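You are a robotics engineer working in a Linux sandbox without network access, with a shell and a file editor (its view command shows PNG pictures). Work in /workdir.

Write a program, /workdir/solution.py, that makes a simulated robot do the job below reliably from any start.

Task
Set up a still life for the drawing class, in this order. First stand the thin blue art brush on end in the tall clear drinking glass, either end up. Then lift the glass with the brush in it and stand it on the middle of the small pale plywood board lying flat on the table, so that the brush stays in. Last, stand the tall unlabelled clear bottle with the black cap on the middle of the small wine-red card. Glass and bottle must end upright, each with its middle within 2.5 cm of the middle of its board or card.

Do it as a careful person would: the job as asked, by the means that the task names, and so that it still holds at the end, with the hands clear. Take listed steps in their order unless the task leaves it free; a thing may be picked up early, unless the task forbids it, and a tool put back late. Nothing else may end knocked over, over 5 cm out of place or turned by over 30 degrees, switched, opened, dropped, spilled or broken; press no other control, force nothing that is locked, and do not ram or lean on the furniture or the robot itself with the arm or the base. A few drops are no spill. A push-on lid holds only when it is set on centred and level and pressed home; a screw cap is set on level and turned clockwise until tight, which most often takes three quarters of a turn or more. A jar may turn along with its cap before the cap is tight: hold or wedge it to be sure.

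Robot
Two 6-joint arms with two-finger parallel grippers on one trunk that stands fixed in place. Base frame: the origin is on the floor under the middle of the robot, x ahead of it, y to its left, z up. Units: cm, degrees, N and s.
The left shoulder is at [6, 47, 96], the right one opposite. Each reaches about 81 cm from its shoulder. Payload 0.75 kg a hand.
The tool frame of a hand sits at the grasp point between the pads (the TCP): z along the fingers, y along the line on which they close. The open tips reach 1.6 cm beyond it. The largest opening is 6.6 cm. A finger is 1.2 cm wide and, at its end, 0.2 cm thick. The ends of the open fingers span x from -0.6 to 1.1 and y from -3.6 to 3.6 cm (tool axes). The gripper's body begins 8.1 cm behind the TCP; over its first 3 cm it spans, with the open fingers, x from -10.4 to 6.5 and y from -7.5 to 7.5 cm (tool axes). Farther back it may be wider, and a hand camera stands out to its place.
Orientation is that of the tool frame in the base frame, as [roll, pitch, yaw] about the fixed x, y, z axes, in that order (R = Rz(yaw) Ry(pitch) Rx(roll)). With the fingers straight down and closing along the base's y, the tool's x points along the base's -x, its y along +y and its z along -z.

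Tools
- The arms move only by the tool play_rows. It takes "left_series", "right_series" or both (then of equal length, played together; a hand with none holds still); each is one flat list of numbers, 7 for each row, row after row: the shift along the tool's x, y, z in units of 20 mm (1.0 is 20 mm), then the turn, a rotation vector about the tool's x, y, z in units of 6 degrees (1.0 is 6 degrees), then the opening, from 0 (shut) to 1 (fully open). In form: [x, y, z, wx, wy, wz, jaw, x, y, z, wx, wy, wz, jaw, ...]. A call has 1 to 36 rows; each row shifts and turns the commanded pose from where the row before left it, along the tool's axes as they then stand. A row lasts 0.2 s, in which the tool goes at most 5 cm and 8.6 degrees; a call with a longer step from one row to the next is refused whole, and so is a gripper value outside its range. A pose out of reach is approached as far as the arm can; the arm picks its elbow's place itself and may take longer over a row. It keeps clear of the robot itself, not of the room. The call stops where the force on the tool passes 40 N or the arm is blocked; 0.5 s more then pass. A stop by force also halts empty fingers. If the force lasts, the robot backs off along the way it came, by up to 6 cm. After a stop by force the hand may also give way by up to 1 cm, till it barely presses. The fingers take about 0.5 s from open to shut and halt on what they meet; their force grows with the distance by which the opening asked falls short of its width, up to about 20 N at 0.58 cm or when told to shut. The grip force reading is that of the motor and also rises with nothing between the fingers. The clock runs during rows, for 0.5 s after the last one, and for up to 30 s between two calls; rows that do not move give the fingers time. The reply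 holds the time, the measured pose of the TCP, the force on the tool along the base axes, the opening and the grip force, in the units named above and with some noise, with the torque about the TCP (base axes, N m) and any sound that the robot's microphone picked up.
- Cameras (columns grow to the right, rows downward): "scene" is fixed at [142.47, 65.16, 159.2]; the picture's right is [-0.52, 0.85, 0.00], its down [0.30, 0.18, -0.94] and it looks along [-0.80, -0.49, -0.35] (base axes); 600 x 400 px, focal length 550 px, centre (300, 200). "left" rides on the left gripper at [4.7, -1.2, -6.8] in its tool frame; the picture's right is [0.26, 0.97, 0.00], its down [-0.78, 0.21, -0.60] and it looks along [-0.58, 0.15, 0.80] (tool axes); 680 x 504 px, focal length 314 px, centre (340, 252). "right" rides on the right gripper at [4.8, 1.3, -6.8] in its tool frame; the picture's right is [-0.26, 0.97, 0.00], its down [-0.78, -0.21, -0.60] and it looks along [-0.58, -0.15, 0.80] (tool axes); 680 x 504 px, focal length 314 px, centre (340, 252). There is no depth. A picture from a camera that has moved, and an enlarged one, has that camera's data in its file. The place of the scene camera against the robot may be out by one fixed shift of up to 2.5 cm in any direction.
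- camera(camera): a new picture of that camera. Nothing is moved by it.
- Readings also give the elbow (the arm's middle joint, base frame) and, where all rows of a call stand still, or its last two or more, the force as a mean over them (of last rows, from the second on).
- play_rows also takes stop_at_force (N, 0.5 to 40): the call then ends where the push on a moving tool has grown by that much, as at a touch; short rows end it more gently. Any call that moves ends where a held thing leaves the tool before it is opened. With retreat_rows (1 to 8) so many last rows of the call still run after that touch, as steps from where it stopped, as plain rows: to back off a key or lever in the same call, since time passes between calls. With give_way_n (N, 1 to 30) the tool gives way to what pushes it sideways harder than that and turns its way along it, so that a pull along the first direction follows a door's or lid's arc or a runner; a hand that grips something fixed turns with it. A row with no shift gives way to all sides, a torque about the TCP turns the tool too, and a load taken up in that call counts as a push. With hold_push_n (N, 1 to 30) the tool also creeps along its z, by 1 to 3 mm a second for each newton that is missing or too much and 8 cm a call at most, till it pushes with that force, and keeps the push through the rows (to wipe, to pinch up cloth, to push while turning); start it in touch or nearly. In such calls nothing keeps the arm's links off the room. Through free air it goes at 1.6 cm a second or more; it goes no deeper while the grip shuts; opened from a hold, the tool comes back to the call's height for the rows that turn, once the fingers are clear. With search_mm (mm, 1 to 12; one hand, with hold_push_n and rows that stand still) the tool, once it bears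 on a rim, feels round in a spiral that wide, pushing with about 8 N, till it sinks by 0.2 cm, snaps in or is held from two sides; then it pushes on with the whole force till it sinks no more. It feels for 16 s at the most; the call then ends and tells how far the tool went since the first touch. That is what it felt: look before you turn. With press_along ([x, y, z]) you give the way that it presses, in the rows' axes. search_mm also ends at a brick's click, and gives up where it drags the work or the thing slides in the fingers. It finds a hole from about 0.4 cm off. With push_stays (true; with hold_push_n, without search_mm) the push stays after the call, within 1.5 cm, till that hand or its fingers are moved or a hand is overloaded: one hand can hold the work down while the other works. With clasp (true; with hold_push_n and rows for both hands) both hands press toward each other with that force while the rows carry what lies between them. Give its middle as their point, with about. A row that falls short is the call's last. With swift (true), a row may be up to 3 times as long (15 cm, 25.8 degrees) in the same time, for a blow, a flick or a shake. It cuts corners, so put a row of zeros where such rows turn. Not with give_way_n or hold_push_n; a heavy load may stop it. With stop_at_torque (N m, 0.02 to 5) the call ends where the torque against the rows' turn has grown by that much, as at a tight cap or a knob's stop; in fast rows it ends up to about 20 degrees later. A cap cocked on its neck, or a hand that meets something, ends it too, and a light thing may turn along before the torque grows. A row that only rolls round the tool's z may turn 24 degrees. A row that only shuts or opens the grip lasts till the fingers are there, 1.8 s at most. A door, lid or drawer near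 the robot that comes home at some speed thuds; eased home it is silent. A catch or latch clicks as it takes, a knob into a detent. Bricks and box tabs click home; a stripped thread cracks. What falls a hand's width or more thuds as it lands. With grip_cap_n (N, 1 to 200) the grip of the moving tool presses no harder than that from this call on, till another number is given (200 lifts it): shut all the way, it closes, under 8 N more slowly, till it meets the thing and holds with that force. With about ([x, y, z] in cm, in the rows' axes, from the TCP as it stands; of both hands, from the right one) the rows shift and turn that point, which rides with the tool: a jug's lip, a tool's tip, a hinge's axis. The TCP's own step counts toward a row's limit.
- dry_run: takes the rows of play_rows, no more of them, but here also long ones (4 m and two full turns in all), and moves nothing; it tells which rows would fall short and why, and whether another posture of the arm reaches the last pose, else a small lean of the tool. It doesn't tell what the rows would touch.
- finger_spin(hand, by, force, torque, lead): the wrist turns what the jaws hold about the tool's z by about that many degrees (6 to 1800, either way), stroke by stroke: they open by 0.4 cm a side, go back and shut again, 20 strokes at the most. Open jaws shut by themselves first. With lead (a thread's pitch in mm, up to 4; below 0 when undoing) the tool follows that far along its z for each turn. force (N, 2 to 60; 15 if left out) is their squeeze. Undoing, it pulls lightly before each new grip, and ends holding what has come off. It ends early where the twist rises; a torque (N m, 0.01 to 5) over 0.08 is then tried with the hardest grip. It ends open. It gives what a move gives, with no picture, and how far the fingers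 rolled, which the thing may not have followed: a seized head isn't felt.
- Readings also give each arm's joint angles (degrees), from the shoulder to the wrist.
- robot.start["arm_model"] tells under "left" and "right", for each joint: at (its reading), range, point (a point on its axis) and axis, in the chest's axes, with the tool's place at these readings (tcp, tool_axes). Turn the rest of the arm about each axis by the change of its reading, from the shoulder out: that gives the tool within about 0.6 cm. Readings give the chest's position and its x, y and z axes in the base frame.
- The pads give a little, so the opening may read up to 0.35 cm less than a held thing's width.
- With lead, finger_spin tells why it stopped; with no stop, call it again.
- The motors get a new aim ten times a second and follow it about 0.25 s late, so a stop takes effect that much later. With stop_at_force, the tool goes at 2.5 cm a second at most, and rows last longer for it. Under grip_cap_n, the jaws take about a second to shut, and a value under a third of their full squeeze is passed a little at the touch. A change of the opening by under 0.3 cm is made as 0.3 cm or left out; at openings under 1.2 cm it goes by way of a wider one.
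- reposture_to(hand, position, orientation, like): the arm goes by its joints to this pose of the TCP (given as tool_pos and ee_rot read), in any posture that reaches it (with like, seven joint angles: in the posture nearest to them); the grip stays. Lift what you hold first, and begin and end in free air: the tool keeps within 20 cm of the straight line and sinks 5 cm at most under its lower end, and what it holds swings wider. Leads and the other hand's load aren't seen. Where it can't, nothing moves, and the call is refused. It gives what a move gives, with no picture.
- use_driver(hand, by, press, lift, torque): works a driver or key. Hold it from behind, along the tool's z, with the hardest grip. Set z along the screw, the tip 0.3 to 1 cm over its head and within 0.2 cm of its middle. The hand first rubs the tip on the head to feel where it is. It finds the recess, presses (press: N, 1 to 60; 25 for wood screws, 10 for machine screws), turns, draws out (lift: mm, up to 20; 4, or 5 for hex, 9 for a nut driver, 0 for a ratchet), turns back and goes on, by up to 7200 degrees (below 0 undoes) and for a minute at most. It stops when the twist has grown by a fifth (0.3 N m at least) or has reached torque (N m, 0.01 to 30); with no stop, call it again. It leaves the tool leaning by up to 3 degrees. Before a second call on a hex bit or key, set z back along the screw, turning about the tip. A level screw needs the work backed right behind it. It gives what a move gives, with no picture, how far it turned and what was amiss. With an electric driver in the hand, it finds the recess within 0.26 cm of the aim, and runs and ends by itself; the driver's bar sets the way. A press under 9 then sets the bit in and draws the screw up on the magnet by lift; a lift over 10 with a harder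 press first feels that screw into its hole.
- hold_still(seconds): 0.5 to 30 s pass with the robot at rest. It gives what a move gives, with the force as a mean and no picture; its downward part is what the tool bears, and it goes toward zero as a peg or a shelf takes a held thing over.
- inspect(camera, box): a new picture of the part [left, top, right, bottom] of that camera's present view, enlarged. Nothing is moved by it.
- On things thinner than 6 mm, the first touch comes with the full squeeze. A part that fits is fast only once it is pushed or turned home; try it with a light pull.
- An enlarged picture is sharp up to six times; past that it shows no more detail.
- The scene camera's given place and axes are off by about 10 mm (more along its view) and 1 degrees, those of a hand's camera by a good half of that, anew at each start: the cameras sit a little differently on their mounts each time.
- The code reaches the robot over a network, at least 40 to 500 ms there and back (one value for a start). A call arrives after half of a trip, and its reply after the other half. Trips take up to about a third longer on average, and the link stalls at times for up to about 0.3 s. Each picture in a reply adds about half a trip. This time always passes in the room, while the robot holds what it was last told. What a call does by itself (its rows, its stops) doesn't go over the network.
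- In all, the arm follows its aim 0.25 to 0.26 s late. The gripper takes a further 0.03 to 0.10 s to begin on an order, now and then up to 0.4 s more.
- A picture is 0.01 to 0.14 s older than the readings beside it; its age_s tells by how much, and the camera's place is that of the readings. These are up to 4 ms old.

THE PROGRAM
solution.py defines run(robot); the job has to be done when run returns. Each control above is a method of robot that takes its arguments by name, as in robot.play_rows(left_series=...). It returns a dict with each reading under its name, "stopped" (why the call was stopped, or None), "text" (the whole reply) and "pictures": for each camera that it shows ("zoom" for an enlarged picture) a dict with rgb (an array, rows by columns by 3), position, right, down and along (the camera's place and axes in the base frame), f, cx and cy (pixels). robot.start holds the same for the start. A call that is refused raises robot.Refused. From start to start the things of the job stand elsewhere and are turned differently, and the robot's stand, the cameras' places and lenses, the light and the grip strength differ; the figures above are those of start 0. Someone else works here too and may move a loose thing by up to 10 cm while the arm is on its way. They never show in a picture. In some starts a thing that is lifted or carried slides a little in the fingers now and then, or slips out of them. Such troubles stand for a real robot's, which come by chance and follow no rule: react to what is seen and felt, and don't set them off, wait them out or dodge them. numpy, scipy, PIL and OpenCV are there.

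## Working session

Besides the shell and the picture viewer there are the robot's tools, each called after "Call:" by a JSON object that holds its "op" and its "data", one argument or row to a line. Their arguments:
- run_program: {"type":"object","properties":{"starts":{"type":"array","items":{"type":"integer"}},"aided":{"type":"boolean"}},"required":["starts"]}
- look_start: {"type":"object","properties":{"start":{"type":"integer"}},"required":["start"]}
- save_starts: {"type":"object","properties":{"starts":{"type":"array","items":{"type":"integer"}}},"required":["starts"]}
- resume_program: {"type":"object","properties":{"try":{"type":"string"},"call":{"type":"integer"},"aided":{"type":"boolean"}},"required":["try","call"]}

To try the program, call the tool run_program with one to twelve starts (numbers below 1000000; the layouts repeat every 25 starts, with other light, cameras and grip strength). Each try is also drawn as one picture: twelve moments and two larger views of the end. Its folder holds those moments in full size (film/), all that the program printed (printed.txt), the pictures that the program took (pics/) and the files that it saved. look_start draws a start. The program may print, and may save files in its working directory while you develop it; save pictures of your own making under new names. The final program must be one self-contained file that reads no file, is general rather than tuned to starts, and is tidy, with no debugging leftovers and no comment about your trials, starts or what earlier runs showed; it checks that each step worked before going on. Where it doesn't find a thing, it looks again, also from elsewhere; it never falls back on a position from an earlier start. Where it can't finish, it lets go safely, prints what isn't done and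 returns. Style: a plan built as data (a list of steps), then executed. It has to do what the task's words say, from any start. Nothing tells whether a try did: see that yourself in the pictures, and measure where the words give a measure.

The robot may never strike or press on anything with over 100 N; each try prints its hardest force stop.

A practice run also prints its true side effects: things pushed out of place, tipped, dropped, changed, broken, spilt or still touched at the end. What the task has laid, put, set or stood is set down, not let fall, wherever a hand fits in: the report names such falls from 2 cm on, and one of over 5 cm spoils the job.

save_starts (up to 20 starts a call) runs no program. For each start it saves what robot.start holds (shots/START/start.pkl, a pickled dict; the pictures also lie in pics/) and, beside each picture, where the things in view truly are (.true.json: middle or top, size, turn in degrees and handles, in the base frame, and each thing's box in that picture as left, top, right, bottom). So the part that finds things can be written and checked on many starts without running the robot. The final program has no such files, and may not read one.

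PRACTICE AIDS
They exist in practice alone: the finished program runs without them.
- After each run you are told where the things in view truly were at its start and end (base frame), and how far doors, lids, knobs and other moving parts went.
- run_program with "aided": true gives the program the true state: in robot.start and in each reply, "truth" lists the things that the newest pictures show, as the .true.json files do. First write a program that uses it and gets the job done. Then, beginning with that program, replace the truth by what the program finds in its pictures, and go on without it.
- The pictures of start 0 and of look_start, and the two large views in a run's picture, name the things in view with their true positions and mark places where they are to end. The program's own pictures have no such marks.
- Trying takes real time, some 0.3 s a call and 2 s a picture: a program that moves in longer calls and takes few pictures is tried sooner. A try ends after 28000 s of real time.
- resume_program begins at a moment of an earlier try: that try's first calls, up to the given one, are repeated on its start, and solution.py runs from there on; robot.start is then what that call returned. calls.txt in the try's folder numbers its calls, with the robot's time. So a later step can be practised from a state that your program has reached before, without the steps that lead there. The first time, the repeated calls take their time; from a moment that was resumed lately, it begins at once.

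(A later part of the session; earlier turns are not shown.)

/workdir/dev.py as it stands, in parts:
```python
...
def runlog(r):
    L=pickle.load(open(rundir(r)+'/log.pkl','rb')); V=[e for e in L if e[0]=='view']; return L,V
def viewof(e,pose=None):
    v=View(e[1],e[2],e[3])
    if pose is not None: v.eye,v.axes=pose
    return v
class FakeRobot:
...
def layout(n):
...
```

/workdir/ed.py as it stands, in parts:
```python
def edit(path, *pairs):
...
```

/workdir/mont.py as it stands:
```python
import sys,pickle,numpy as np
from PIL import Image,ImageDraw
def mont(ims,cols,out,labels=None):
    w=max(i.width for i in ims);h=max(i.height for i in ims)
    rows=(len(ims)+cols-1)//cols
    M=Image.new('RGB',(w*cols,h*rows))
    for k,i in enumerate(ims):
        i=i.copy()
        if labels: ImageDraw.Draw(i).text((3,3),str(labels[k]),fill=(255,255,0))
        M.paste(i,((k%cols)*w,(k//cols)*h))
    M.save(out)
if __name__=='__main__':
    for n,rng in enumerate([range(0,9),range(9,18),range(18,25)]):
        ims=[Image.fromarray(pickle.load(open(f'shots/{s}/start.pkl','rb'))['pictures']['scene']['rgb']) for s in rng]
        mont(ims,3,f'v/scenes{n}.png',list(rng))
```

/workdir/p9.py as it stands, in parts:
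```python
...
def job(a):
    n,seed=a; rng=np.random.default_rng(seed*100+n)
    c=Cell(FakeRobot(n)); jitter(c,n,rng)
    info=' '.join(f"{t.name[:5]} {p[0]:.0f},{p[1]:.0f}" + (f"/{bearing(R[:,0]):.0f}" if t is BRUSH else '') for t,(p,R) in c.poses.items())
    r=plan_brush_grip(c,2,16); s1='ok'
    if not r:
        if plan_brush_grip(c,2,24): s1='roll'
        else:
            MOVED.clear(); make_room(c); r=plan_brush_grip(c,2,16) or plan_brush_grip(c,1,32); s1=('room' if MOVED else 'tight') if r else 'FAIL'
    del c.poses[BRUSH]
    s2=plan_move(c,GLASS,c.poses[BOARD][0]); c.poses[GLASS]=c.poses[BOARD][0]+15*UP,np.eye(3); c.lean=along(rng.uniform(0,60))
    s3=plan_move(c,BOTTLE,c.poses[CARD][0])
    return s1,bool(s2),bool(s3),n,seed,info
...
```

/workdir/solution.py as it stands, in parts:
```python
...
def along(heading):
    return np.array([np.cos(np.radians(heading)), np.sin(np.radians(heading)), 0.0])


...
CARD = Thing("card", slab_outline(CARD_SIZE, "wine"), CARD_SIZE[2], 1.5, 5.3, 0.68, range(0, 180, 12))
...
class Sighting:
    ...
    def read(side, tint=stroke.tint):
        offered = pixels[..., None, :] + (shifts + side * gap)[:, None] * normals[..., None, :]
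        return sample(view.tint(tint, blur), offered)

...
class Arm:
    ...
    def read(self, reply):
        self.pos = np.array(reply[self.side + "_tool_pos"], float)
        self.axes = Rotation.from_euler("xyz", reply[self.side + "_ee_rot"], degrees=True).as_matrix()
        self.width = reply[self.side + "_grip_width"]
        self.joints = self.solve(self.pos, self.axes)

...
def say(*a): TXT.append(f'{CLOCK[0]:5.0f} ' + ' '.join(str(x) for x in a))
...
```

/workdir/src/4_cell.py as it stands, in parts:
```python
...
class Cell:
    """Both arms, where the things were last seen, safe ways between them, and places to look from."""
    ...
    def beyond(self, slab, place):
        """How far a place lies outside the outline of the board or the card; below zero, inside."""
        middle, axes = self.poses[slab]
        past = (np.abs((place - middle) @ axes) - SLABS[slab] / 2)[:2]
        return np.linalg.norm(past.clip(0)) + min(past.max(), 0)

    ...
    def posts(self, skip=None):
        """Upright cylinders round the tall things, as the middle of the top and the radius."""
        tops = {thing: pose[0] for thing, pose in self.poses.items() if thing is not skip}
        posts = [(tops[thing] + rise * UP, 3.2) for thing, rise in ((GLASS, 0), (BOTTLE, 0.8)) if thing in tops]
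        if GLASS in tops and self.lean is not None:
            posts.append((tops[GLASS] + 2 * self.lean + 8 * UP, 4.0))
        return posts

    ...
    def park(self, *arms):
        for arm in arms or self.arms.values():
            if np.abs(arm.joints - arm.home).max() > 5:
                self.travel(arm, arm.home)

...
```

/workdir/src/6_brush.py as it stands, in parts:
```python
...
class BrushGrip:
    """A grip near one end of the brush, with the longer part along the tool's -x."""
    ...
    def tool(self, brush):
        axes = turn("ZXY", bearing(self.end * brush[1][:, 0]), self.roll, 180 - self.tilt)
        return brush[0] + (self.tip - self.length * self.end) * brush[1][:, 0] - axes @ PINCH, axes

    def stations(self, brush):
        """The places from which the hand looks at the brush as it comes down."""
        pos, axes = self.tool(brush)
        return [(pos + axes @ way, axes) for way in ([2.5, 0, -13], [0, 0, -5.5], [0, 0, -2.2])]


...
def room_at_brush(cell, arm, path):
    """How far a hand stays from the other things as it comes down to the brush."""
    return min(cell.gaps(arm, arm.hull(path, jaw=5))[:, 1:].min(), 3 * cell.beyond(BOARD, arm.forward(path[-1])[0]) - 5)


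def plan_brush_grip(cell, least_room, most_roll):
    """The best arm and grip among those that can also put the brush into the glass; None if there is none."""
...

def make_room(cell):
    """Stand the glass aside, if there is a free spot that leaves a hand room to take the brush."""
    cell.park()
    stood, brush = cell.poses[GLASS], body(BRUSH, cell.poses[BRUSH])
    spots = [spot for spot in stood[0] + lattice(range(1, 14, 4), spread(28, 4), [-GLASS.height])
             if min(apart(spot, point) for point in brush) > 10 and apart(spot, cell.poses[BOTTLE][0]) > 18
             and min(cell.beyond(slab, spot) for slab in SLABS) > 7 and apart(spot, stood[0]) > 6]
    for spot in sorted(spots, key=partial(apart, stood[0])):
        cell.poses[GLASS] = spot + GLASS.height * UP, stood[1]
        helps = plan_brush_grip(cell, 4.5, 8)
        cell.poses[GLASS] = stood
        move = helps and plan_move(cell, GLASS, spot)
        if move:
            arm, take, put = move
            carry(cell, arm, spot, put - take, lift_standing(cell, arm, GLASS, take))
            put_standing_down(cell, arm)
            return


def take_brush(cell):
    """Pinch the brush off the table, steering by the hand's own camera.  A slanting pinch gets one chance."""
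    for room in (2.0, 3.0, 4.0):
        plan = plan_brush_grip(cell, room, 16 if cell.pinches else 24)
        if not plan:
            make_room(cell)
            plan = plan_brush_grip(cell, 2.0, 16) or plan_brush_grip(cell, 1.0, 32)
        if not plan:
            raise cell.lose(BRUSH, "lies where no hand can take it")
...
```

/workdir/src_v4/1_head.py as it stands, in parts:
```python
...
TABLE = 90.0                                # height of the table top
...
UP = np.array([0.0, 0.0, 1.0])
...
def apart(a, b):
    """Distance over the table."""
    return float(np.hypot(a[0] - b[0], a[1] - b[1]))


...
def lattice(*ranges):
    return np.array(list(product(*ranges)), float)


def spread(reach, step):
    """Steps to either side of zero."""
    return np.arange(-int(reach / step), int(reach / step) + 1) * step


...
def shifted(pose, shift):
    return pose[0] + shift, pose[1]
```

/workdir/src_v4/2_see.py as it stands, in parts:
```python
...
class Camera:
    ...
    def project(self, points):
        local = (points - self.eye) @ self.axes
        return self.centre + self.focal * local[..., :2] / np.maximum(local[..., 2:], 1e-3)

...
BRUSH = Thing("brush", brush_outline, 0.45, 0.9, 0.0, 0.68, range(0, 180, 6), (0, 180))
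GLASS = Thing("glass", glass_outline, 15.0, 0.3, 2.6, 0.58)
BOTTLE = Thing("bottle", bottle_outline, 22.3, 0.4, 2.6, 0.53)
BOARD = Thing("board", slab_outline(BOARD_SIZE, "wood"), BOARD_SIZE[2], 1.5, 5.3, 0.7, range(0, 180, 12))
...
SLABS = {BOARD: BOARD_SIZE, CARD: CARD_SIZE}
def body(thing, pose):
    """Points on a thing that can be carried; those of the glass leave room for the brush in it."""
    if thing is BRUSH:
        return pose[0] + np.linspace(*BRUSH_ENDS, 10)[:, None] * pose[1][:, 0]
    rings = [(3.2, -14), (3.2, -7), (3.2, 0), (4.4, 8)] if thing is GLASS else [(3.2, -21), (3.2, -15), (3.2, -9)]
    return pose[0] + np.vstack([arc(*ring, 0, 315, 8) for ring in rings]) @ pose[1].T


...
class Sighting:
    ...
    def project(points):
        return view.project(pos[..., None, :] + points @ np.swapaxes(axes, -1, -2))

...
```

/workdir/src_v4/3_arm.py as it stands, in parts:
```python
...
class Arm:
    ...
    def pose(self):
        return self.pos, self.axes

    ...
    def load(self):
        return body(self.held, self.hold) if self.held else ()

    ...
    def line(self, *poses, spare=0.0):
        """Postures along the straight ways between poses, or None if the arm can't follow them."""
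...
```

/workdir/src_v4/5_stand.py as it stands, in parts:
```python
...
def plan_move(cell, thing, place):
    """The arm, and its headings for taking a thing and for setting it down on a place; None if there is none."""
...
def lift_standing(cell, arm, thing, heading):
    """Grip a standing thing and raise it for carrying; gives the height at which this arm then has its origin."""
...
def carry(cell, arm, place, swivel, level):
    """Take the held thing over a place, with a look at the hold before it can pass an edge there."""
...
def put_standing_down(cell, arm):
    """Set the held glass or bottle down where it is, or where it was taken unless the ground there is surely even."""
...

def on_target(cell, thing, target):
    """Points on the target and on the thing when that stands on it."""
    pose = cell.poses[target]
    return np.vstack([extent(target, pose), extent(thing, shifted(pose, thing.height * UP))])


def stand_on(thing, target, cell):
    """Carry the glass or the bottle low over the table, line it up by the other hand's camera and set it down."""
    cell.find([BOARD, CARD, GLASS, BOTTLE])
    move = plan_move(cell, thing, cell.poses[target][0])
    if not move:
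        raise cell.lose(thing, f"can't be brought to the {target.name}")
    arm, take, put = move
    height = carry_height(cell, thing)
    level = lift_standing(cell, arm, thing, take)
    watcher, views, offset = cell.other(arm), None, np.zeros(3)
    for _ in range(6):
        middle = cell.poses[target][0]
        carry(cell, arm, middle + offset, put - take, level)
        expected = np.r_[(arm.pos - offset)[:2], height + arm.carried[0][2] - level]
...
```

```bash
cd /workdir && cat > p10.py <<'EOF'
from dev import *
import dev
Cell.park=lambda s,*a:None
c=Cell(FakeRobot(18)); c.poses=layout(18)
c.poses[BRUSH]=np.array([60.89,-10.73,90.45]),c.poses[BRUSH][1]; c.poses[GLASS]=np.array([51.6,-12.29,105]),np.eye(3)
stood, brush = c.poses[GLASS], body(BRUSH, c.poses[BRUSH])
spots = [spot for spot in stood[0] + lattice(range(1, 14, 4), spread(28, 4), [-GLASS.height])
             if min(apart(spot, point) for point in brush) > 10 and apart(spot, c.poses[BOTTLE][0]) > 18
             and min(c.beyond(slab, spot) for slab in SLABS) > 7 and apart(spot, stood[0]) > 6]
for spot in spots:
    c.poses[GLASS]=spot+15*UP,np.eye(3)
    print(spot,[(lambda r:r and r[1])(plan_brush_grip(c,room,roll)) for room,roll in((4.5,8),(3,16))],end=' ')
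    c.poses[GLASS]=stood; m=plan_move(c,GLASS,spot); print(m and m[1:])
del c.poses[GLASS]
arm=c.arms['right']
for (end,length) in ((1, 16.6), (1, 20.0), (-1, 16.0), (-1, 17.8)):
    for tilt in range(-15,36,10):
        s=''
        for roll in range(-32,33,8):
            g=BrushGrip(end,length,tilt,roll); b=c.poses[BRUSH]
            path=arm.line(*g.stations(b), shifted(g.tool(b), -0.7 * UP), spare=0.4)
            s+='   . ' if path is None else f'{room_at_brush(c,arm,path):4.0f} '
        print(end,length,f'{tilt:3d}',s)
EOF
OMP_NUM_THREADS=1 python p10.py
```

```text
[ 52.6  -40.29  90.  ] [None, BrushGrip(end=-1, length=16.0, tilt=15, roll=np.int64(-16))] (np.float64(2.2778179869492163), np.float64(-19.806218484235536))
[ 52.6  -36.29  90.  ] [None, BrushGrip(end=-1, length=16.0, tilt=5, roll=np.int64(-16))] (np.float64(2.2778179869492163), np.float64(-15.05657783073999))
[ 52.6  -32.29  90.  ] [None, None] (np.float64(2.2778179869492163), np.float64(-10.48090466175114))
[ 52.6  -28.29  90.  ] [None, None] (np.float64(2.2778179869492163), np.float64(-6.124433603538307))
[ 56.6  -40.29  90.  ] [None, BrushGrip(end=-1, length=16.0, tilt=15, roll=np.int64(-16))] (np.float64(2.2778179869492163), np.float64(-20.446153961107974))
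[ 56.6  -36.29  90.  ] [None, BrushGrip(end=-1, length=16.0, tilt=5, roll=np.int64(-16))] (np.float64(2.2778179869492163), np.float64(-16.0491532652947))
[ 60.6  -40.29  90.  ] [None, BrushGrip(end=-1, length=16.0, tilt=15, roll=np.int64(-16))] (np.float64(65.27781798694922), np.float64(42.006164369136016))
[ 60.6  -36.29  90.  ] [None, BrushGrip(end=-1, length=16.0, tilt=5, roll=np.int64(-16))] (np.float64(2.2778179869492163), np.float64(-16.90211607490458))
[ 64.6  -40.29  90.  ] [None, BrushGrip(end=-1, length=16.0, tilt=15, roll=np.int64(-16))] (np.float64(2.2778179869492163), np.float64(-21.46778964114622))
[ 64.6  -36.29  90.  ] [None, BrushGrip(end=-1, length=16.0, tilt=5, roll=np.int64(-16))] (np.float64(2.2778179869492163), np.float64(-17.642677005408547))
1 16.6 -15    .    .    .    .    .    .    .   14   16 
1 16.6  -5    .    .    .    .    .    .    .    .   16 
1 16.6   5    .    .    .    .    .    .    .    .   16 
1 16.6  15    .    .    .    .    .    .    .    .    . 
1 16.6  25    .    .    .    .    .    .    .    .    . 
1 16.6  35    .    .    .    .    .    .    .    .    . 
1 20.0 -15    .    .    .    .    .    .    .   10   10 
1 20.0  -5    .    .    .    .    .    .    .    .   10 
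1 20.0   5    .    .    .    .    .    .    .    .    . 
1 20.0  15    .    .    .    .    .    .    .    .    . 
1 20.0  25    .    .    .    .    .    .    .    .    . 
1 20.0  35    .    .    .    .    .    .    .    .    . 
-1 16.0 -15   15   14    .    .    .    .    .    .    . 
-1 16.0  -5   15   14    .    .    .    .    .    .    . 
-1 16.0   5   15   14   12    .    .    .    .    .    . 
-1 16.0  15   15   13   12    .    .    .    .    .    . 
-1 16.0  25   14   12   11    .    .    .    .    .    . 
-1 16.0  35   13   12   11   10    .    .    .    .    . 
-1 17.8 -15   14   14    .    .    .    .    .    .    . 
-1 17.8  -5   14   14    .    .    .    .    .    .    . 
-1 17.8   5   14   13   12    .    .    .    .    .    . 
-1 17.8  15   14   13   11    .    .    .    .    .    . 
-1 17.8  25   14   12   11    .    .    .    .    .    . 
-1 17.8  35   13   12   11    9    .    .    .    .    . 
```

```bash
cd /workdir && cat > ed1.py <<'EOF'
from ed import edit
edit('src/6_brush.py',
 (('def make_room(cell):', 'def take_brush(cell):'), ''),
 ('''            make_room(cell)
''', '''            stand_aside(cell, GLASS, partial(plan_brush_grip, cell, 4.5, 16))
'''))
edit('src/5_stand.py',
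 ('''def on_target(cell, thing, target):''', '''def stand_aside(cell, thing, helps):
    """Stand the glass or the bottle on the nearest free spot at which that helps, if there is one."""
    stood = cell.poses[thing]
    taken = [stood[0], *(top for top, _ in cell.posts(skip=thing))]
    if BRUSH in cell.poses:
        taken += list(body(BRUSH, cell.poses[BRUSH]))
    nearest = min(pose[0][0] for other, pose in cell.poses.items() if other is not BRUSH) + 1
    spots = [spot for spot in lattice(np.arange(nearest, 68, 4), stood[0][1] + spread(28, 4), [TABLE])
             if min(apart(spot, point) for point in taken) > 9 and min(cell.beyond(slab, spot) for slab in SLABS) > 6]
    for spot in sorted(spots, key=partial(apart, stood[0])):
        cell.poses[thing] = spot + thing.height * UP, stood[1]
        useful = helps()
        cell.poses[thing] = stood
        move = useful and plan_move(cell, thing, spot)
        if move:
            arm, take, put = move
            carry(cell, arm, spot, put - take, lift_standing(cell, arm, thing, take))
            put_standing_down(cell, arm)
            return


def on_target(cell, thing, target):'''),
 ('''    move = plan_move(cell, thing, cell.poses[target][0])
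    if not move:
''', '''    direct = partial(plan_move, cell, thing, cell.poses[target][0])
    move = direct()
    if not move:
        stand_aside(cell, thing, direct)
        move = direct()
    if not move:
'''))
EOF
cat ed.py; python ed1.py; grep -n "park" src/*.py
```

```text
def edit(path, *pairs):
    s=open(path).read()
    for a,b in pairs:
        if isinstance(a,tuple):
            i=s.index(a[0]); j=s.index(a[1],i) if a[1] else len(s); s=s[:i]+b+s[j:]
        else:
            assert s.count(a)==1,(path,a,s.count(a)); s=s.replace(a,b)
    open(path,'w').write(s)
src/4_cell.py:99:    def park(self, *arms):
src/5_stand.py:65:        cell.park(cell.other(arm))
src/6_brush.py:66:        cell.park(cell.other(arm))
src/7_plan.py:59:    guarded(Cell.park, cell)
```

```bash
cd /workdir && python - <<'EOF'
import json
import numpy as np
for n in range(25):
    T={}
    for cam in('scene','left','right'):
        for x in json.load(open(f'shots/{n}/pics/000_{cam}.true.json'))['things']: T[x['name']]=x
    if n==0: print({k:(v['centre'],v['yaw']) for k,v in T.items()})
    print(n,[(k,T[k]['centre'][:2],T[k]['yaw']) for k in ('lino brayer','wide brayer') if k in T], min(T[k]['centre'][0] for k in ('tall glass','rough plywood blank','book cover board')))
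EOF
```

```text
{'art brush': ([61.5, -28.0, 90.5], 131.0), 'tall glass': ([45.2, -28.2, 97.5], -54.0), 'rough plywood blank': ([55.5, -5.3, 90.9], 3.0), 'drawing ink bottle': ([61.5, 12.9, 101.4], -41.0), 'book cover board': ([45.7, 14.1, 90.1], -173.0)}
0 [] 45.2
1 [] 44.5
2 [] 43.6
3 [] 44.1
4 [] 46.5
5 [] 52.7
6 [] 46.0
7 [] 46.8
8 [] 49.7
9 [] 47.5
10 [] 42.6
11 [] 44.6
12 [] 49.7
13 [] 47.1
14 [] 51.8
15 [] 50.8
16 [] 46.3
17 [] 43.3
18 [] 45.9
19 [] 44.5
20 [] 44.7
21 [] 47.0
22 [] 49.9
23 [] 48.6
24 [] 43.2
```

```bash
cd /workdir && cat > td.py <<'EOF'
from dev import *
ims=[]
for r in sys.argv[1:]:
    L,V=runlog(r); xs,ys=np.arange(90,20,-.33),np.arange(70,-70,-.33)
    P=np.stack([*np.meshgrid(xs,ys,indexing='ij'),np.full((len(xs),len(ys)),90.)],-1)
    out=np.zeros(P.shape,np.uint8)
    for e in V[:7][::-1]:
        v=viewof(e); U=v.project(P); ok=(U[...,0]>0)&(U[...,0]<679)&(U[...,1]>0)&(U[...,1]<503)&(((P-v.eye)@v.axes)[...,2]>1)
        u=U.astype(int); ok[ok]=~v.hidden[u[ok][:,1],u[ok][:,0]]
        out[ok]=e[1]['rgb'][u[ok][:,1],u[ok][:,0]]
    im=Image.fromarray(out); d=ImageDraw.Draw(im)
    for x in(40,50,80): d.line([0,(90-x)/.33,im.width,(90-x)/.33],fill=(255,0,0))
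    d.text((2,2),r,fill=(255,255,0)); ims.append(im)
W,H=ims[0].size; M=Image.new('RGB',(W*3,H*4))
for k,im in enumerate(ims): M.paste(im,(k%3*W,k//3*H))
M.save('v/a.png')
EOF
OMP_NUM_THREADS=1 python td.py $(for k in 69 70 71 72 73 74 75 76 77 78 79 80; do echo 025_start$k; done)
```

```text
(no output)
```

View /workdir/v/a.png

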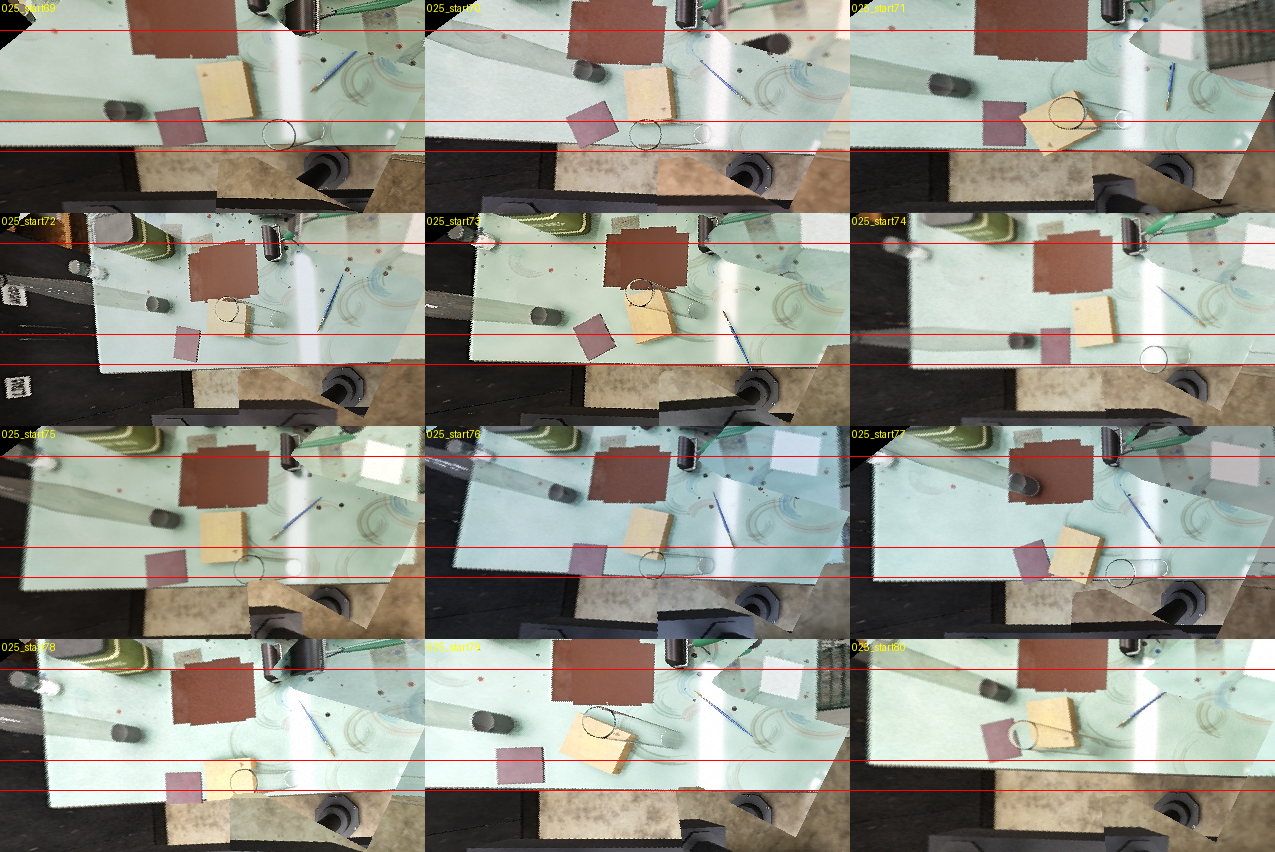

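```bash
cd /workdir && cat > ed1.py <<'EOF'
from ed import edit
edit('src/5_stand.py',
 (('def stand_aside(cell, thing, helps):', '    for spot in sorted(spots'), '''def free_spots(cell, thing):
    """Places on the bare table round a standing thing, nearest first, and no nearer its edge than things stand."""
    place = cell.poses[thing][0]
    taken = [(top, 12) for top, _ in cell.posts(skip=thing)] + [(place, 6)]
    if BRUSH in cell.poses:
        taken += [(point, 9) for point in body(BRUSH, cell.poses[BRUSH])]
    first = min(place[0], *(cell.poses[slab][0][0] + 4 for slab in SLABS)) + 1
    spots = [spot for spot in lattice(first + np.arange(0, 13, 4), place[1] + spread(28, 4), [TABLE])
             if all(apart(spot, point) > gap for point, gap in taken)
             and all(cell.beyond(slab, spot) > 6 for slab in SLABS)]
    return sorted(spots, key=partial(apart, place))


def stand_aside(cell, thing, helps):
    """Stand the glass or the bottle on the nearest free spot at which that helps, if there is one."""
    cell.park()
    stood = cell.poses[thing]
'''),
 ('    for spot in sorted(spots, key=partial(apart, stood[0])):', '    for spot in free_spots(cell, thing):'))
edit('p9.py', ('make_room(c)', 'stand_aside(c,GLASS,partial(plan_brush_grip,c,4.5,16))'),
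 ("s2=plan_move(c,GLASS,c.poses[BOARD][0]);", "D=partial(plan_move,c,GLASS,c.poses[BOARD][0]); s2=D() or stand_aside(c,GLASS,D) or D();"))
edit('p6.py', ('make_room(c)', 'stand_aside(c,GLASS,partial(plan_brush_grip,c,4.5,16))'))
EOF
python ed1.py; time OMP_NUM_THREADS=1 timeout 280 python p9.py 12 | cut -c1-200 | tail -30; OMP_NUM_THREADS=1 timeout 280 python p6.py 16 | cut -c1-200 | grep -v "'room', '"
```

```text
('tight', True, True, 6, 8, 'brush 68,-19/113 glass 48,-28 board 53,1 bottl 53,24 card 44,14')
Counter({'ok': 271, 'room': 15, 'roll': 13, 'tight': 1})
Counter({True: 300})
Counter({True: 300})
(5, 'moved', 'tight', '[ 74.47 -34.25] 119 glass [ 52.73 -12.07]', [], BrushGrip(end=-1, length=16.0, tilt=15, roll=np.int64(24)), True, 0)
(5, 'moved', 'tight', '[ 72.38 -28.78] 123 glass [52.09 -9.71]', [], BrushGrip(end=-1, length=16.0, tilt=5, roll=np.int64(24)), True, 0)
(5, 'moved', 'tight', '[ 71.64 -20.51] 131 glass [53.87 -9.57]', [], BrushGrip(end=-1, length=16.0, tilt=-5, roll=np.int64(32)), True, 0)
(5, 'moved', 'tight', '[ 68.51 -20.25] 122 glass [ 53.22 -11.66]', [], BrushGrip(end=1, length=16.6, tilt=5, roll=np.int64(-32)), True, 0)
(18, 'moved', 'tight', '[ 66.55 -13.35] -74 glass [ 50.9 -11.3]', [], BrushGrip(end=-1, length=16.0, tilt=15, roll=np.int64(-32)), True, 0)
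(18, 'moved', 'tight', '[ 67.39 -16.11] -78 glass [ 49.5 -13. ]', [], BrushGrip(end=-1, length=16.0, tilt=15, roll=np.int64(-24)), True, 0)
(18, 'moved', 'tight', '[ 64.69 -12.04] -81 glass [ 51.36 -13.21]', [], BrushGrip(end=-1, length=17.8, tilt=15, roll=np.int64(-24)), True, 0)
(18, 'moved', 'tight', '[ 66.04 -12.53] -74 glass [ 51.68 -14.07]', [], BrushGrip(end=-1, length=17.8, tilt=15, roll=np.int64(-32)), True, 0)
Counter({('moved', 'ok'): 300, ('base', 'ok'): 73, ('moved', 'room'): 17, ('moved', 'tight'): 8, ('base', 'room'): 2})
real	1m14.193s
user	2m14.900s
sys	0m1.573s
```

```bash
cd /workdir && cat build.sh && cat > scen.py <<'EOF'

# ---- emulated troubles
SC = {}
_run2 = run
def run(robot):
    seed = int(np.sum(robot.start['pictures']['scene']['rgb'], dtype=np.int64)); SC['rng'] = np.random.default_rng(seed)
    SC['todo'] = list([('roll24', 'board2', 'bottle3'), ('roll32', 'glass2', 'card3'), ('glass1', 'relay', 'bottle3', 'card3'), ('roll24', 'board2', 'glass2', 'card3')][seed % 4])
    print(SC['todo']); _run2(robot)
def _once(tag):
    if tag in SC['todo']: SC['todo'].remove(tag); say('SCENARIO', tag); return True
def _jolt(cell, thing):
    p, R = cell.poses[thing]
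    for _ in range(200):
        q = p + along(SC['rng'].uniform(0, 360)) * SC['rng'].uniform(6, 10)
        if 44 < q[0] < 70 and all(apart(q, o[0]) > 12 for t, o in cell.poses.items() if t is not thing): break
    else: return
    say('JOLT', thing.name, p, q); cell.poses[thing] = q, R
_pm = plan_move
def plan_move(cell, thing, place):
    if thing is GLASS and apart(place, cell.poses[BOARD][0]) < .1 and _once('relay'): return None
    return _pm(cell, thing, place)
_find = Cell.find
def _f(cell, things):
    _find(cell, things); who = sys._getframe(1)
    if who.f_code.co_name == 'put_brush_in_glass' and _once('glass1'): _jolt(cell, GLASS)
    if who.f_code.co_name == 'stand_on':
        k = '2' if who.f_locals['thing'] is GLASS else '3'
        for t in (GLASS, BOARD, BOTTLE, CARD):
            if _once(t.name + k): _jolt(cell, t)
Cell.find = _f
_pbg = plan_brush_grip
def plan_brush_grip(cell, room, roll):
    global spread
    for r in (24, 32):
        if f'roll{r}' in SC['todo'] and not cell.pinches:
            old = spread; spread = lambda a, b: np.array([-r, r])
            try: plan = _pbg(cell, room, r)
            finally: spread = old
            if plan: return plan
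    return _pbg(cell, room, roll)
EOF
./build.sh && cat scen.py >> solution.py && python -c "import ast;ast.parse(open('solution.py').read())"
```

```text
#!/bin/bash
cd /workdir; cat src/*.py > solution.py; [ "$1" = final ] || cat devwrap.py >> solution.py; python3 -m py_compile solution.py
```

Call:
{"op": "run_program", "data": {
  "starts": [78,81,82,83,84,85,86,87,88,89],
  "aided": true
}}

```text
start 78: the program ran to its end; ended at 515 s after 248 calls; force stops 0; side effects: none; picture: runs/026_start78/film.png
truly, at the start (base frame, cm): art brush middle [61.4, -34.4, 90.5], turned -150.0 degrees; tall glass middle [45.2, -25.3, 97.5], turned 141.0 degrees; rough plywood blank middle [46.2, -4.4, 90.9], turned 92.0 degrees; drawing ink bottle middle [63.5, 30.5, 101.4], turned -49.0 degrees; book cover board middle [44.1, 14.0, 90.1], turned 178.0 degrees; lid middle [63.5, 30.5, 112.3], turned -49.0 degrees
truly, at the end (base frame, cm): art brush middle [45.9, -2.7, 103.9], turned 93.0 degrees; tall glass middle [46.3, -3.9, 99.3], turned 155.0 degrees; rough plywood blank middle [46.2, -4.4, 90.9], turned 92.0 degrees; drawing ink bottle middle [44.2, 13.9, 101.7], turned -73.0 degrees; book cover board middle [44.1, 14.0, 90.1], turned 178.0 degrees; lid middle [44.2, 13.9, 112.6], turned -73.0 degrees
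truly, parts that move: lino brayer roller turns from 0 (shut) to 360 (open) degrees: -4 at the start, -4 to -4 on the way, -4 at the end; wide brayer roller turns from 0 (shut) to 360 (open) degrees: -1.5 at the start, -1.5 to -1.5 on the way, -1.5 at the end; soap spray bottle trigger turns from 0 (shut) to 20 (open) degrees: -0 at the start, -0 to -0 on the way, -0 at the end
['glass1', 'relay', 'bottle3', 'card3']
Trouble: the glass isn't where it was.
Trouble: the glass has slid in the fingers.
Trouble: the glass has slid in the fingers.
Trouble: the right arm fell short: stopped in row 1 (right hand): the held thing left the tool; the commanded pose is now the measured one.
Done.
OFF glass 0.5 bottle 0.1

start 81: the program ran to its end; ended at 347 s after 153 calls; force stops 0; side effects: none; picture: runs/026_start81/film.png
truly, at the start (base frame, cm): art brush middle [59.8, -24.8, 90.5], turned -133.0 degrees; tall glass middle [46.0, -25.1, 97.5], turned -56.0 degrees; rough plywood blank middle [52.5, -2.6, 90.9], turned 31.0 degrees; drawing ink bottle middle [54.1, 23.1, 101.4], turned -84.0 degrees; book cover board middle [47.0, 13.2, 90.1], turned -90.0 degrees; lid middle [54.1, 23.1, 112.3], turned -84.0 degrees
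truly, at the end (base frame, cm): art brush middle [53.2, -1.9, 103.9], turned 80.0 degrees; tall glass middle [53.2, -3.2, 99.3], turned -43.0 degrees; rough plywood blank middle [52.5, -2.6, 90.9], turned 31.0 degrees; drawing ink bottle middle [47.0, 12.9, 101.7], turned -115.0 degrees; book cover board middle [47.0, 13.2, 90.1], turned -90.0 degrees; lid middle [47.0, 12.9, 112.6], turned -115.0 degrees
truly, parts that move: lino brayer roller turns from 0 (shut) to 360 (open) degrees: -4 at the start, -4 to -4 on the way, -4 at the end; wide brayer roller turns from 0 (shut) to 360 (open) degrees: -1.5 at the start, -1.5 to -1.5 on the way, -1.5 at the end
['roll24', 'board2', 'glass2', 'card3']
Done.
OFF glass 0.9 bottle 0.3

start 82: the program ran to its end; ended at 396 s after 181 calls; force stops 0; side effects: none; picture: runs/026_start82/film.png
truly, at the start (base frame, cm): art brush middle [60.5, -37.8, 90.5], turned -7.0 degrees; tall glass middle [48.7, -19.4, 97.5], turned -25.0 degrees; rough plywood blank middle [51.0, -4.9, 90.9], turned -180.0 degrees; drawing ink bottle middle [69.4, 12.2, 101.4], turned 23.0 degrees; book cover board middle [46.8, 20.9, 90.1], turned -84.0 degrees
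truly, at the end (base frame, cm): art brush middle [52.0, -3.5, 104.0], turned -107.0 degrees; tall glass middle [51.4, -5.0, 99.3], turned -7.0 degrees; rough plywood blank middle [51.0, -4.9, 90.9], turned -180.0 degrees; drawing ink bottle middle [47.2, 20.7, 101.7], turned 24.0 degrees; book cover board middle [46.8, 20.9, 90.1], turned -85.0 degrees; lid middle [47.2, 20.7, 112.6], turned 24.0 degrees
truly, parts that move: lino brayer roller turns from 0 (shut) to 360 (open) degrees: -4 at the start, -4 to -4 on the way, -4 at the end; wide brayer roller turns from 0 (shut) to 360 (open) degrees: -1.5 at the start, -1.5 to -1.5 on the way, -1.5 at the end
['roll24', 'board2', 'glass2', 'card3']
Trouble: the brush isn't where it was.
Done.
OFF glass 0.4 bottle 0.4

start 83: the program ran to its end; ended at 503 s after 198 calls; force stops 0; side effects: none; picture: runs/026_start83/film.png
truly, at the start (base frame, cm): art brush middle [64.8, -34.1, 90.5], turned 73.0 degrees; tall glass middle [54.9, -26.7, 97.5], turned -83.0 degrees; rough plywood blank middle [63.0, -8.5, 90.9], turned 85.0 degrees; drawing ink bottle middle [65.0, 28.7, 101.4], turned 42.0 degrees; book cover board middle [49.7, 17.5, 90.1], turned -168.0 degrees; lid middle [65.0, 28.7, 112.3], turned 42.0 degrees
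truly, at the end (base frame, cm): art brush middle [62.4, -7.1, 104.2], turned -89.0 degrees; tall glass middle [62.6, -9.0, 99.3], turned -57.0 degrees; rough plywood blank middle [63.0, -8.5, 90.9], turned 85.0 degrees; drawing ink bottle middle [49.8, 17.2, 101.7], turned 44.0 degrees; book cover board middle [49.7, 17.5, 90.1], turned -168.0 degrees; lid middle [49.8, 17.2, 112.6], turned 44.0 degrees
truly, parts that move: lino brayer roller turns from 0 (shut) to 360 (open) degrees: -4 at the start, -4 to -4 on the way, -4 at the end; wide brayer roller turns from 0 (shut) to 360 (open) degrees: -1.5 at the start, -1.5 to -1.5 on the way, -1.5 at the end; soap spray bottle trigger turns from 0 (shut) to 20 (open) degrees: -0 at the start, -0 to -0 on the way, -0 at the end
['roll32', 'glass2', 'card3']
Trouble: the brush isn't where it was.
Trouble: the fingers missed the brush.
Done.
OFF glass 0.6 bottle 0.3

start 84: the program ran to its end; ended at 421 s after 178 calls; force stops 0; side effects: none; picture: runs/026_start84/film.png
truly, at the start (base frame, cm): art brush middle [52.0, -40.6, 90.5], turned 115.0 degrees; tall glass middle [47.5, -22.0, 97.5], turned -99.0 degrees; rough plywood blank middle [50.4, -8.6, 90.9], turned -15.0 degrees; drawing ink bottle middle [55.0, 24.6, 101.4], turned -95.0 degrees; book cover board middle [54.1, 10.7, 90.1], turned 35.0 degrees; lid middle [55.0, 24.6, 112.3], turned -95.0 degrees
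truly, at the end (base frame, cm): art brush middle [51.1, -7.9, 103.9], turned 91.0 degrees; tall glass middle [51.1, -9.1, 99.3], turned -94.0 degrees; rough plywood blank middle [50.4, -8.6, 90.9], turned -15.0 degrees; drawing ink bottle middle [54.6, 11.5, 101.7], turned -104.0 degrees; book cover board middle [54.1, 10.7, 90.1], turned 35.0 degrees; lid middle [54.6, 11.5, 112.6], turned -104.0 degrees
truly, parts that move: lino brayer roller turns from 0 (shut) to 360 (open) degrees: -4 at the start, -4 to -4 on the way, -4 at the end; wide brayer roller turns from 0 (shut) to 360 (open) degrees: -1.5 at the start, -1.5 to -1.5 on the way, -1.5 at the end
['roll24', 'board2', 'bottle3']
Trouble: the fingers missed the brush.
Done.
OFF glass 0.9 bottle 0.9

start 85: the program ran to its end; ended at 365 s after 172 calls; force stops 0; side effects: none; picture: runs/026_start85/film.png
truly, at the start (base frame, cm): art brush middle [50.1, -19.0, 90.5], turned 32.0 degrees; tall glass middle [42.6, -5.2, 97.5], turned -11.0 degrees; rough plywood blank middle [46.3, 12.0, 90.9], turned 11.0 degrees; drawing ink bottle middle [60.7, 32.8, 101.4], turned -63.0 degrees; book cover board middle [47.2, 32.3, 90.1], turned -16.0 degrees; lid middle [60.7, 32.8, 112.3], turned -63.0 degrees
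truly, at the end (base frame, cm): art brush middle [45.7, 13.1, 104.2], turned -38.0 degrees; tall glass middle [46.9, 11.7, 99.3], turned 2.0 degrees; rough plywood blank middle [46.3, 12.0, 90.9], turned 11.0 degrees; drawing ink bottle middle [47.4, 32.3, 101.7], turned -57.0 degrees; book cover board middle [47.2, 32.3, 90.1], turned -16.0 degrees; lid middle [47.4, 32.3, 112.6], turned -57.0 degrees
truly, parts that move: lino brayer roller turns from 0 (shut) to 360 (open) degrees: -4 at the start, -4 to -4 on the way, -4 at the end; soap spray bottle trigger turns from 0 (shut) to 20 (open) degrees: -0 at the start, -0 to -0 on the way, -0 at the end
['roll32', 'glass2', 'card3']
Trouble: the fingers missed the brush.
Done.
OFF glass 0.7 bottle 0.2

start 86: the program ran to its end; ended at 499 s after 205 calls; force stops 0; side effects: none; picture: runs/026_start86/film.png
truly, at the start (base frame, cm): art brush middle [58.3, -31.4, 90.5], turned -20.0 degrees; tall glass middle [49.9, -11.7, 97.5], turned 81.0 degrees; rough plywood blank middle [51.1, 7.0, 90.9], turned 141.0 degrees; drawing ink bottle middle [71.8, 30.6, 101.4], turned -32.0 degrees; book cover board middle [44.6, 24.9, 90.1], turned -2.0 degrees
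truly, at the end (base frame, cm): art brush middle [51.5, 8.0, 103.8], turned 64.0 degrees; tall glass middle [50.9, 6.8, 99.3], turned 89.0 degrees; rough plywood blank middle [51.1, 7.0, 90.9], turned 142.0 degrees; drawing ink bottle middle [44.5, 24.0, 101.7], turned -37.0 degrees; book cover board middle [44.6, 24.9, 90.1], turned -2.0 degrees; lid middle [44.5, 24.0, 112.6], turned -37.0 degrees
truly, parts that move: lino brayer roller turns from 0 (shut) to 360 (open) degrees: -4 at the start, -4 to -4 on the way, -4 at the end; wide brayer roller turns from 0 (shut) to 360 (open) degrees: -1.5 at the start, -1.5 to -1.5 on the way, -1.5 at the end; soap spray bottle trigger turns from 0 (shut) to 20 (open) degrees: -0 at the start, -0 to -0 on the way, -0 at the end
['roll24', 'board2', 'glass2', 'card3']
Trouble: the right arm fell short: stopped in row 12 (right hand): the held thing left the tool; the commanded pose is now the measured one.
Trouble: the glass isn't where it was.
Done.
OFF glass 0.3 bottle 0.9

start 87: the program ran to its end; ended at 385 s after 175 calls; force stops 0; side effects: none; picture: runs/026_start87/film.png
truly, at the start (base frame, cm): art brush middle [61.6, -37.4, 90.5], turned 89.0 degrees; tall glass middle [51.8, -29.8, 97.5], turned 46.0 degrees; rough plywood blank middle [57.7, -10.7, 90.9], turned 162.0 degrees; drawing ink bottle middle [59.6, 8.3, 101.4], turned -27.0 degrees; book cover board middle [49.7, 22.7, 90.1], turned -60.0 degrees
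truly, at the end (base frame, cm): art brush middle [59.1, -9.6, 104.3], turned -124.0 degrees; tall glass middle [58.2, -11.2, 99.3], turned 62.0 degrees; rough plywood blank middle [57.7, -10.7, 90.9], turned 162.0 degrees; drawing ink bottle middle [50.4, 22.7, 101.7], turned -29.0 degrees; book cover board middle [49.7, 22.7, 90.1], turned -60.0 degrees; lid middle [50.4, 22.7, 112.6], turned -29.0 degrees
truly, parts that move: lino brayer roller turns from 0 (shut) to 360 (open) degrees: -4 at the start, -4 to -4 on the way, -4 at the end; wide brayer roller turns from 0 (shut) to 360 (open) degrees: -1.5 at the start, -1.5 to -1.5 on the way, -1.5 at the end; soap spray bottle trigger turns from 0 (shut) to 20 (open) degrees: -0 at the start, -0 to -0 on the way, -0 at the end
['roll32', 'glass2', 'card3']
Trouble: the fingers missed the brush.
Done.
OFF glass 0.7 bottle 0.7

start 88: the program ran to its end; ended at 555 s after 247 calls; force stops 2, the hardest at 40 N; side effects: none; picture: runs/026_start88/film.png
truly, at the start (base frame, cm): art brush middle [58.8, -25.9, 90.5], turned -142.0 degrees; tall glass middle [59.0, -7.5, 97.5], turned 174.0 degrees; rough plywood blank middle [50.3, 7.7, 90.9], turned 98.0 degrees; drawing ink bottle middle [60.6, 33.6, 101.4], turned 157.0 degrees; book cover board middle [47.1, 28.6, 90.1], turned -163.0 degrees; lid middle [60.6, 33.6, 112.3], turned 156.0 degrees
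truly, at the end (base frame, cm): art brush middle [48.5, 9.9, 103.8], turned 99.0 degrees; tall glass middle [48.8, 8.7, 99.3], turned -175.0 degrees; rough plywood blank middle [48.6, 8.2, 90.9], turned 89.0 degrees; drawing ink bottle middle [47.2, 29.7, 101.7], turned 150.0 degrees; book cover board middle [47.1, 28.6, 90.1], turned -163.0 degrees; lid middle [47.2, 29.7, 112.6], turned 150.0 degrees
truly, parts that move: lino brayer roller turns from 0 (shut) to 360 (open) degrees: -4 at the start, -4 to -4 on the way, -4 at the end; wide brayer roller turns from 0 (shut) to 360 (open) degrees: -1.5 at the start, -1.5 to -1.5 on the way, -1.5 at the end; soap spray bottle trigger turns from 0 (shut) to 20 (open) degrees: -0 at the start, -0 to -0 on the way, -0 at the end
['roll32', 'glass2', 'card3']
Trouble: the glass isn't where it was.
Trouble: the left arm fell short: stopped in row 5 (left hand): the force on the tool passed its limit at 40 N (the readings are from after the stop); the commanded pose is now the measured one.
Trouble: the left arm fell short: stopped in row 5 (left hand): the force on the tool passed its limit at 40 N (the readings are from after the stop); the commanded pose is now the measured one.
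Done.
OFF glass 0.5 bottle 1.1

start 89: the program ran to its end; ended at 443 s after 214 calls; force stops 0; side effects: none; picture: runs/026_start89/film.png
truly, at the start (base frame, cm): art brush middle [62.1, -34.4, 90.5], turned 21.0 degrees; tall glass middle [60.3, -24.4, 97.5], turned 91.0 degrees; rough plywood blank middle [51.8, -10.1, 90.9], turned 89.0 degrees; drawing ink bottle middle [71.5, 16.1, 101.4], turned 60.0 degrees; book cover board middle [53.6, 21.3, 90.1], turned -41.0 degrees
truly, at the end (base frame, cm): art brush middle [53.6, -10.7, 104.1], turned 142.0 degrees; tall glass middle [51.9, -9.9, 99.3], turned 97.0 degrees; rough plywood blank middle [51.8, -10.1, 90.9], turned 89.0 degrees; drawing ink bottle middle [53.2, 20.7, 101.7], turned 62.0 degrees; book cover board middle [53.6, 21.3, 90.1], turned -41.0 degrees; lid middle [53.2, 20.7, 112.6], turned 62.0 degrees
truly, parts that move: lino brayer roller turns from 0 (shut) to 360 (open) degrees: -4 at the start, -4 to -4 on the way, -4 at the end; soap spray bottle trigger turns from 0 (shut) to 20 (open) degrees: -0 at the start, -0 to -0 on the way, -0 at the end; wide brayer roller turns from 0 (shut) to 360 (open) degrees: -1.5 at the start, -1.5 to -1.5 on the way, -1.5 at the end
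['glass1', 'relay', 'bottle3', 'card3']
Trouble: the bottle isn't where it was.
Done.
OFF glass 0.2 bottle 0.7
```

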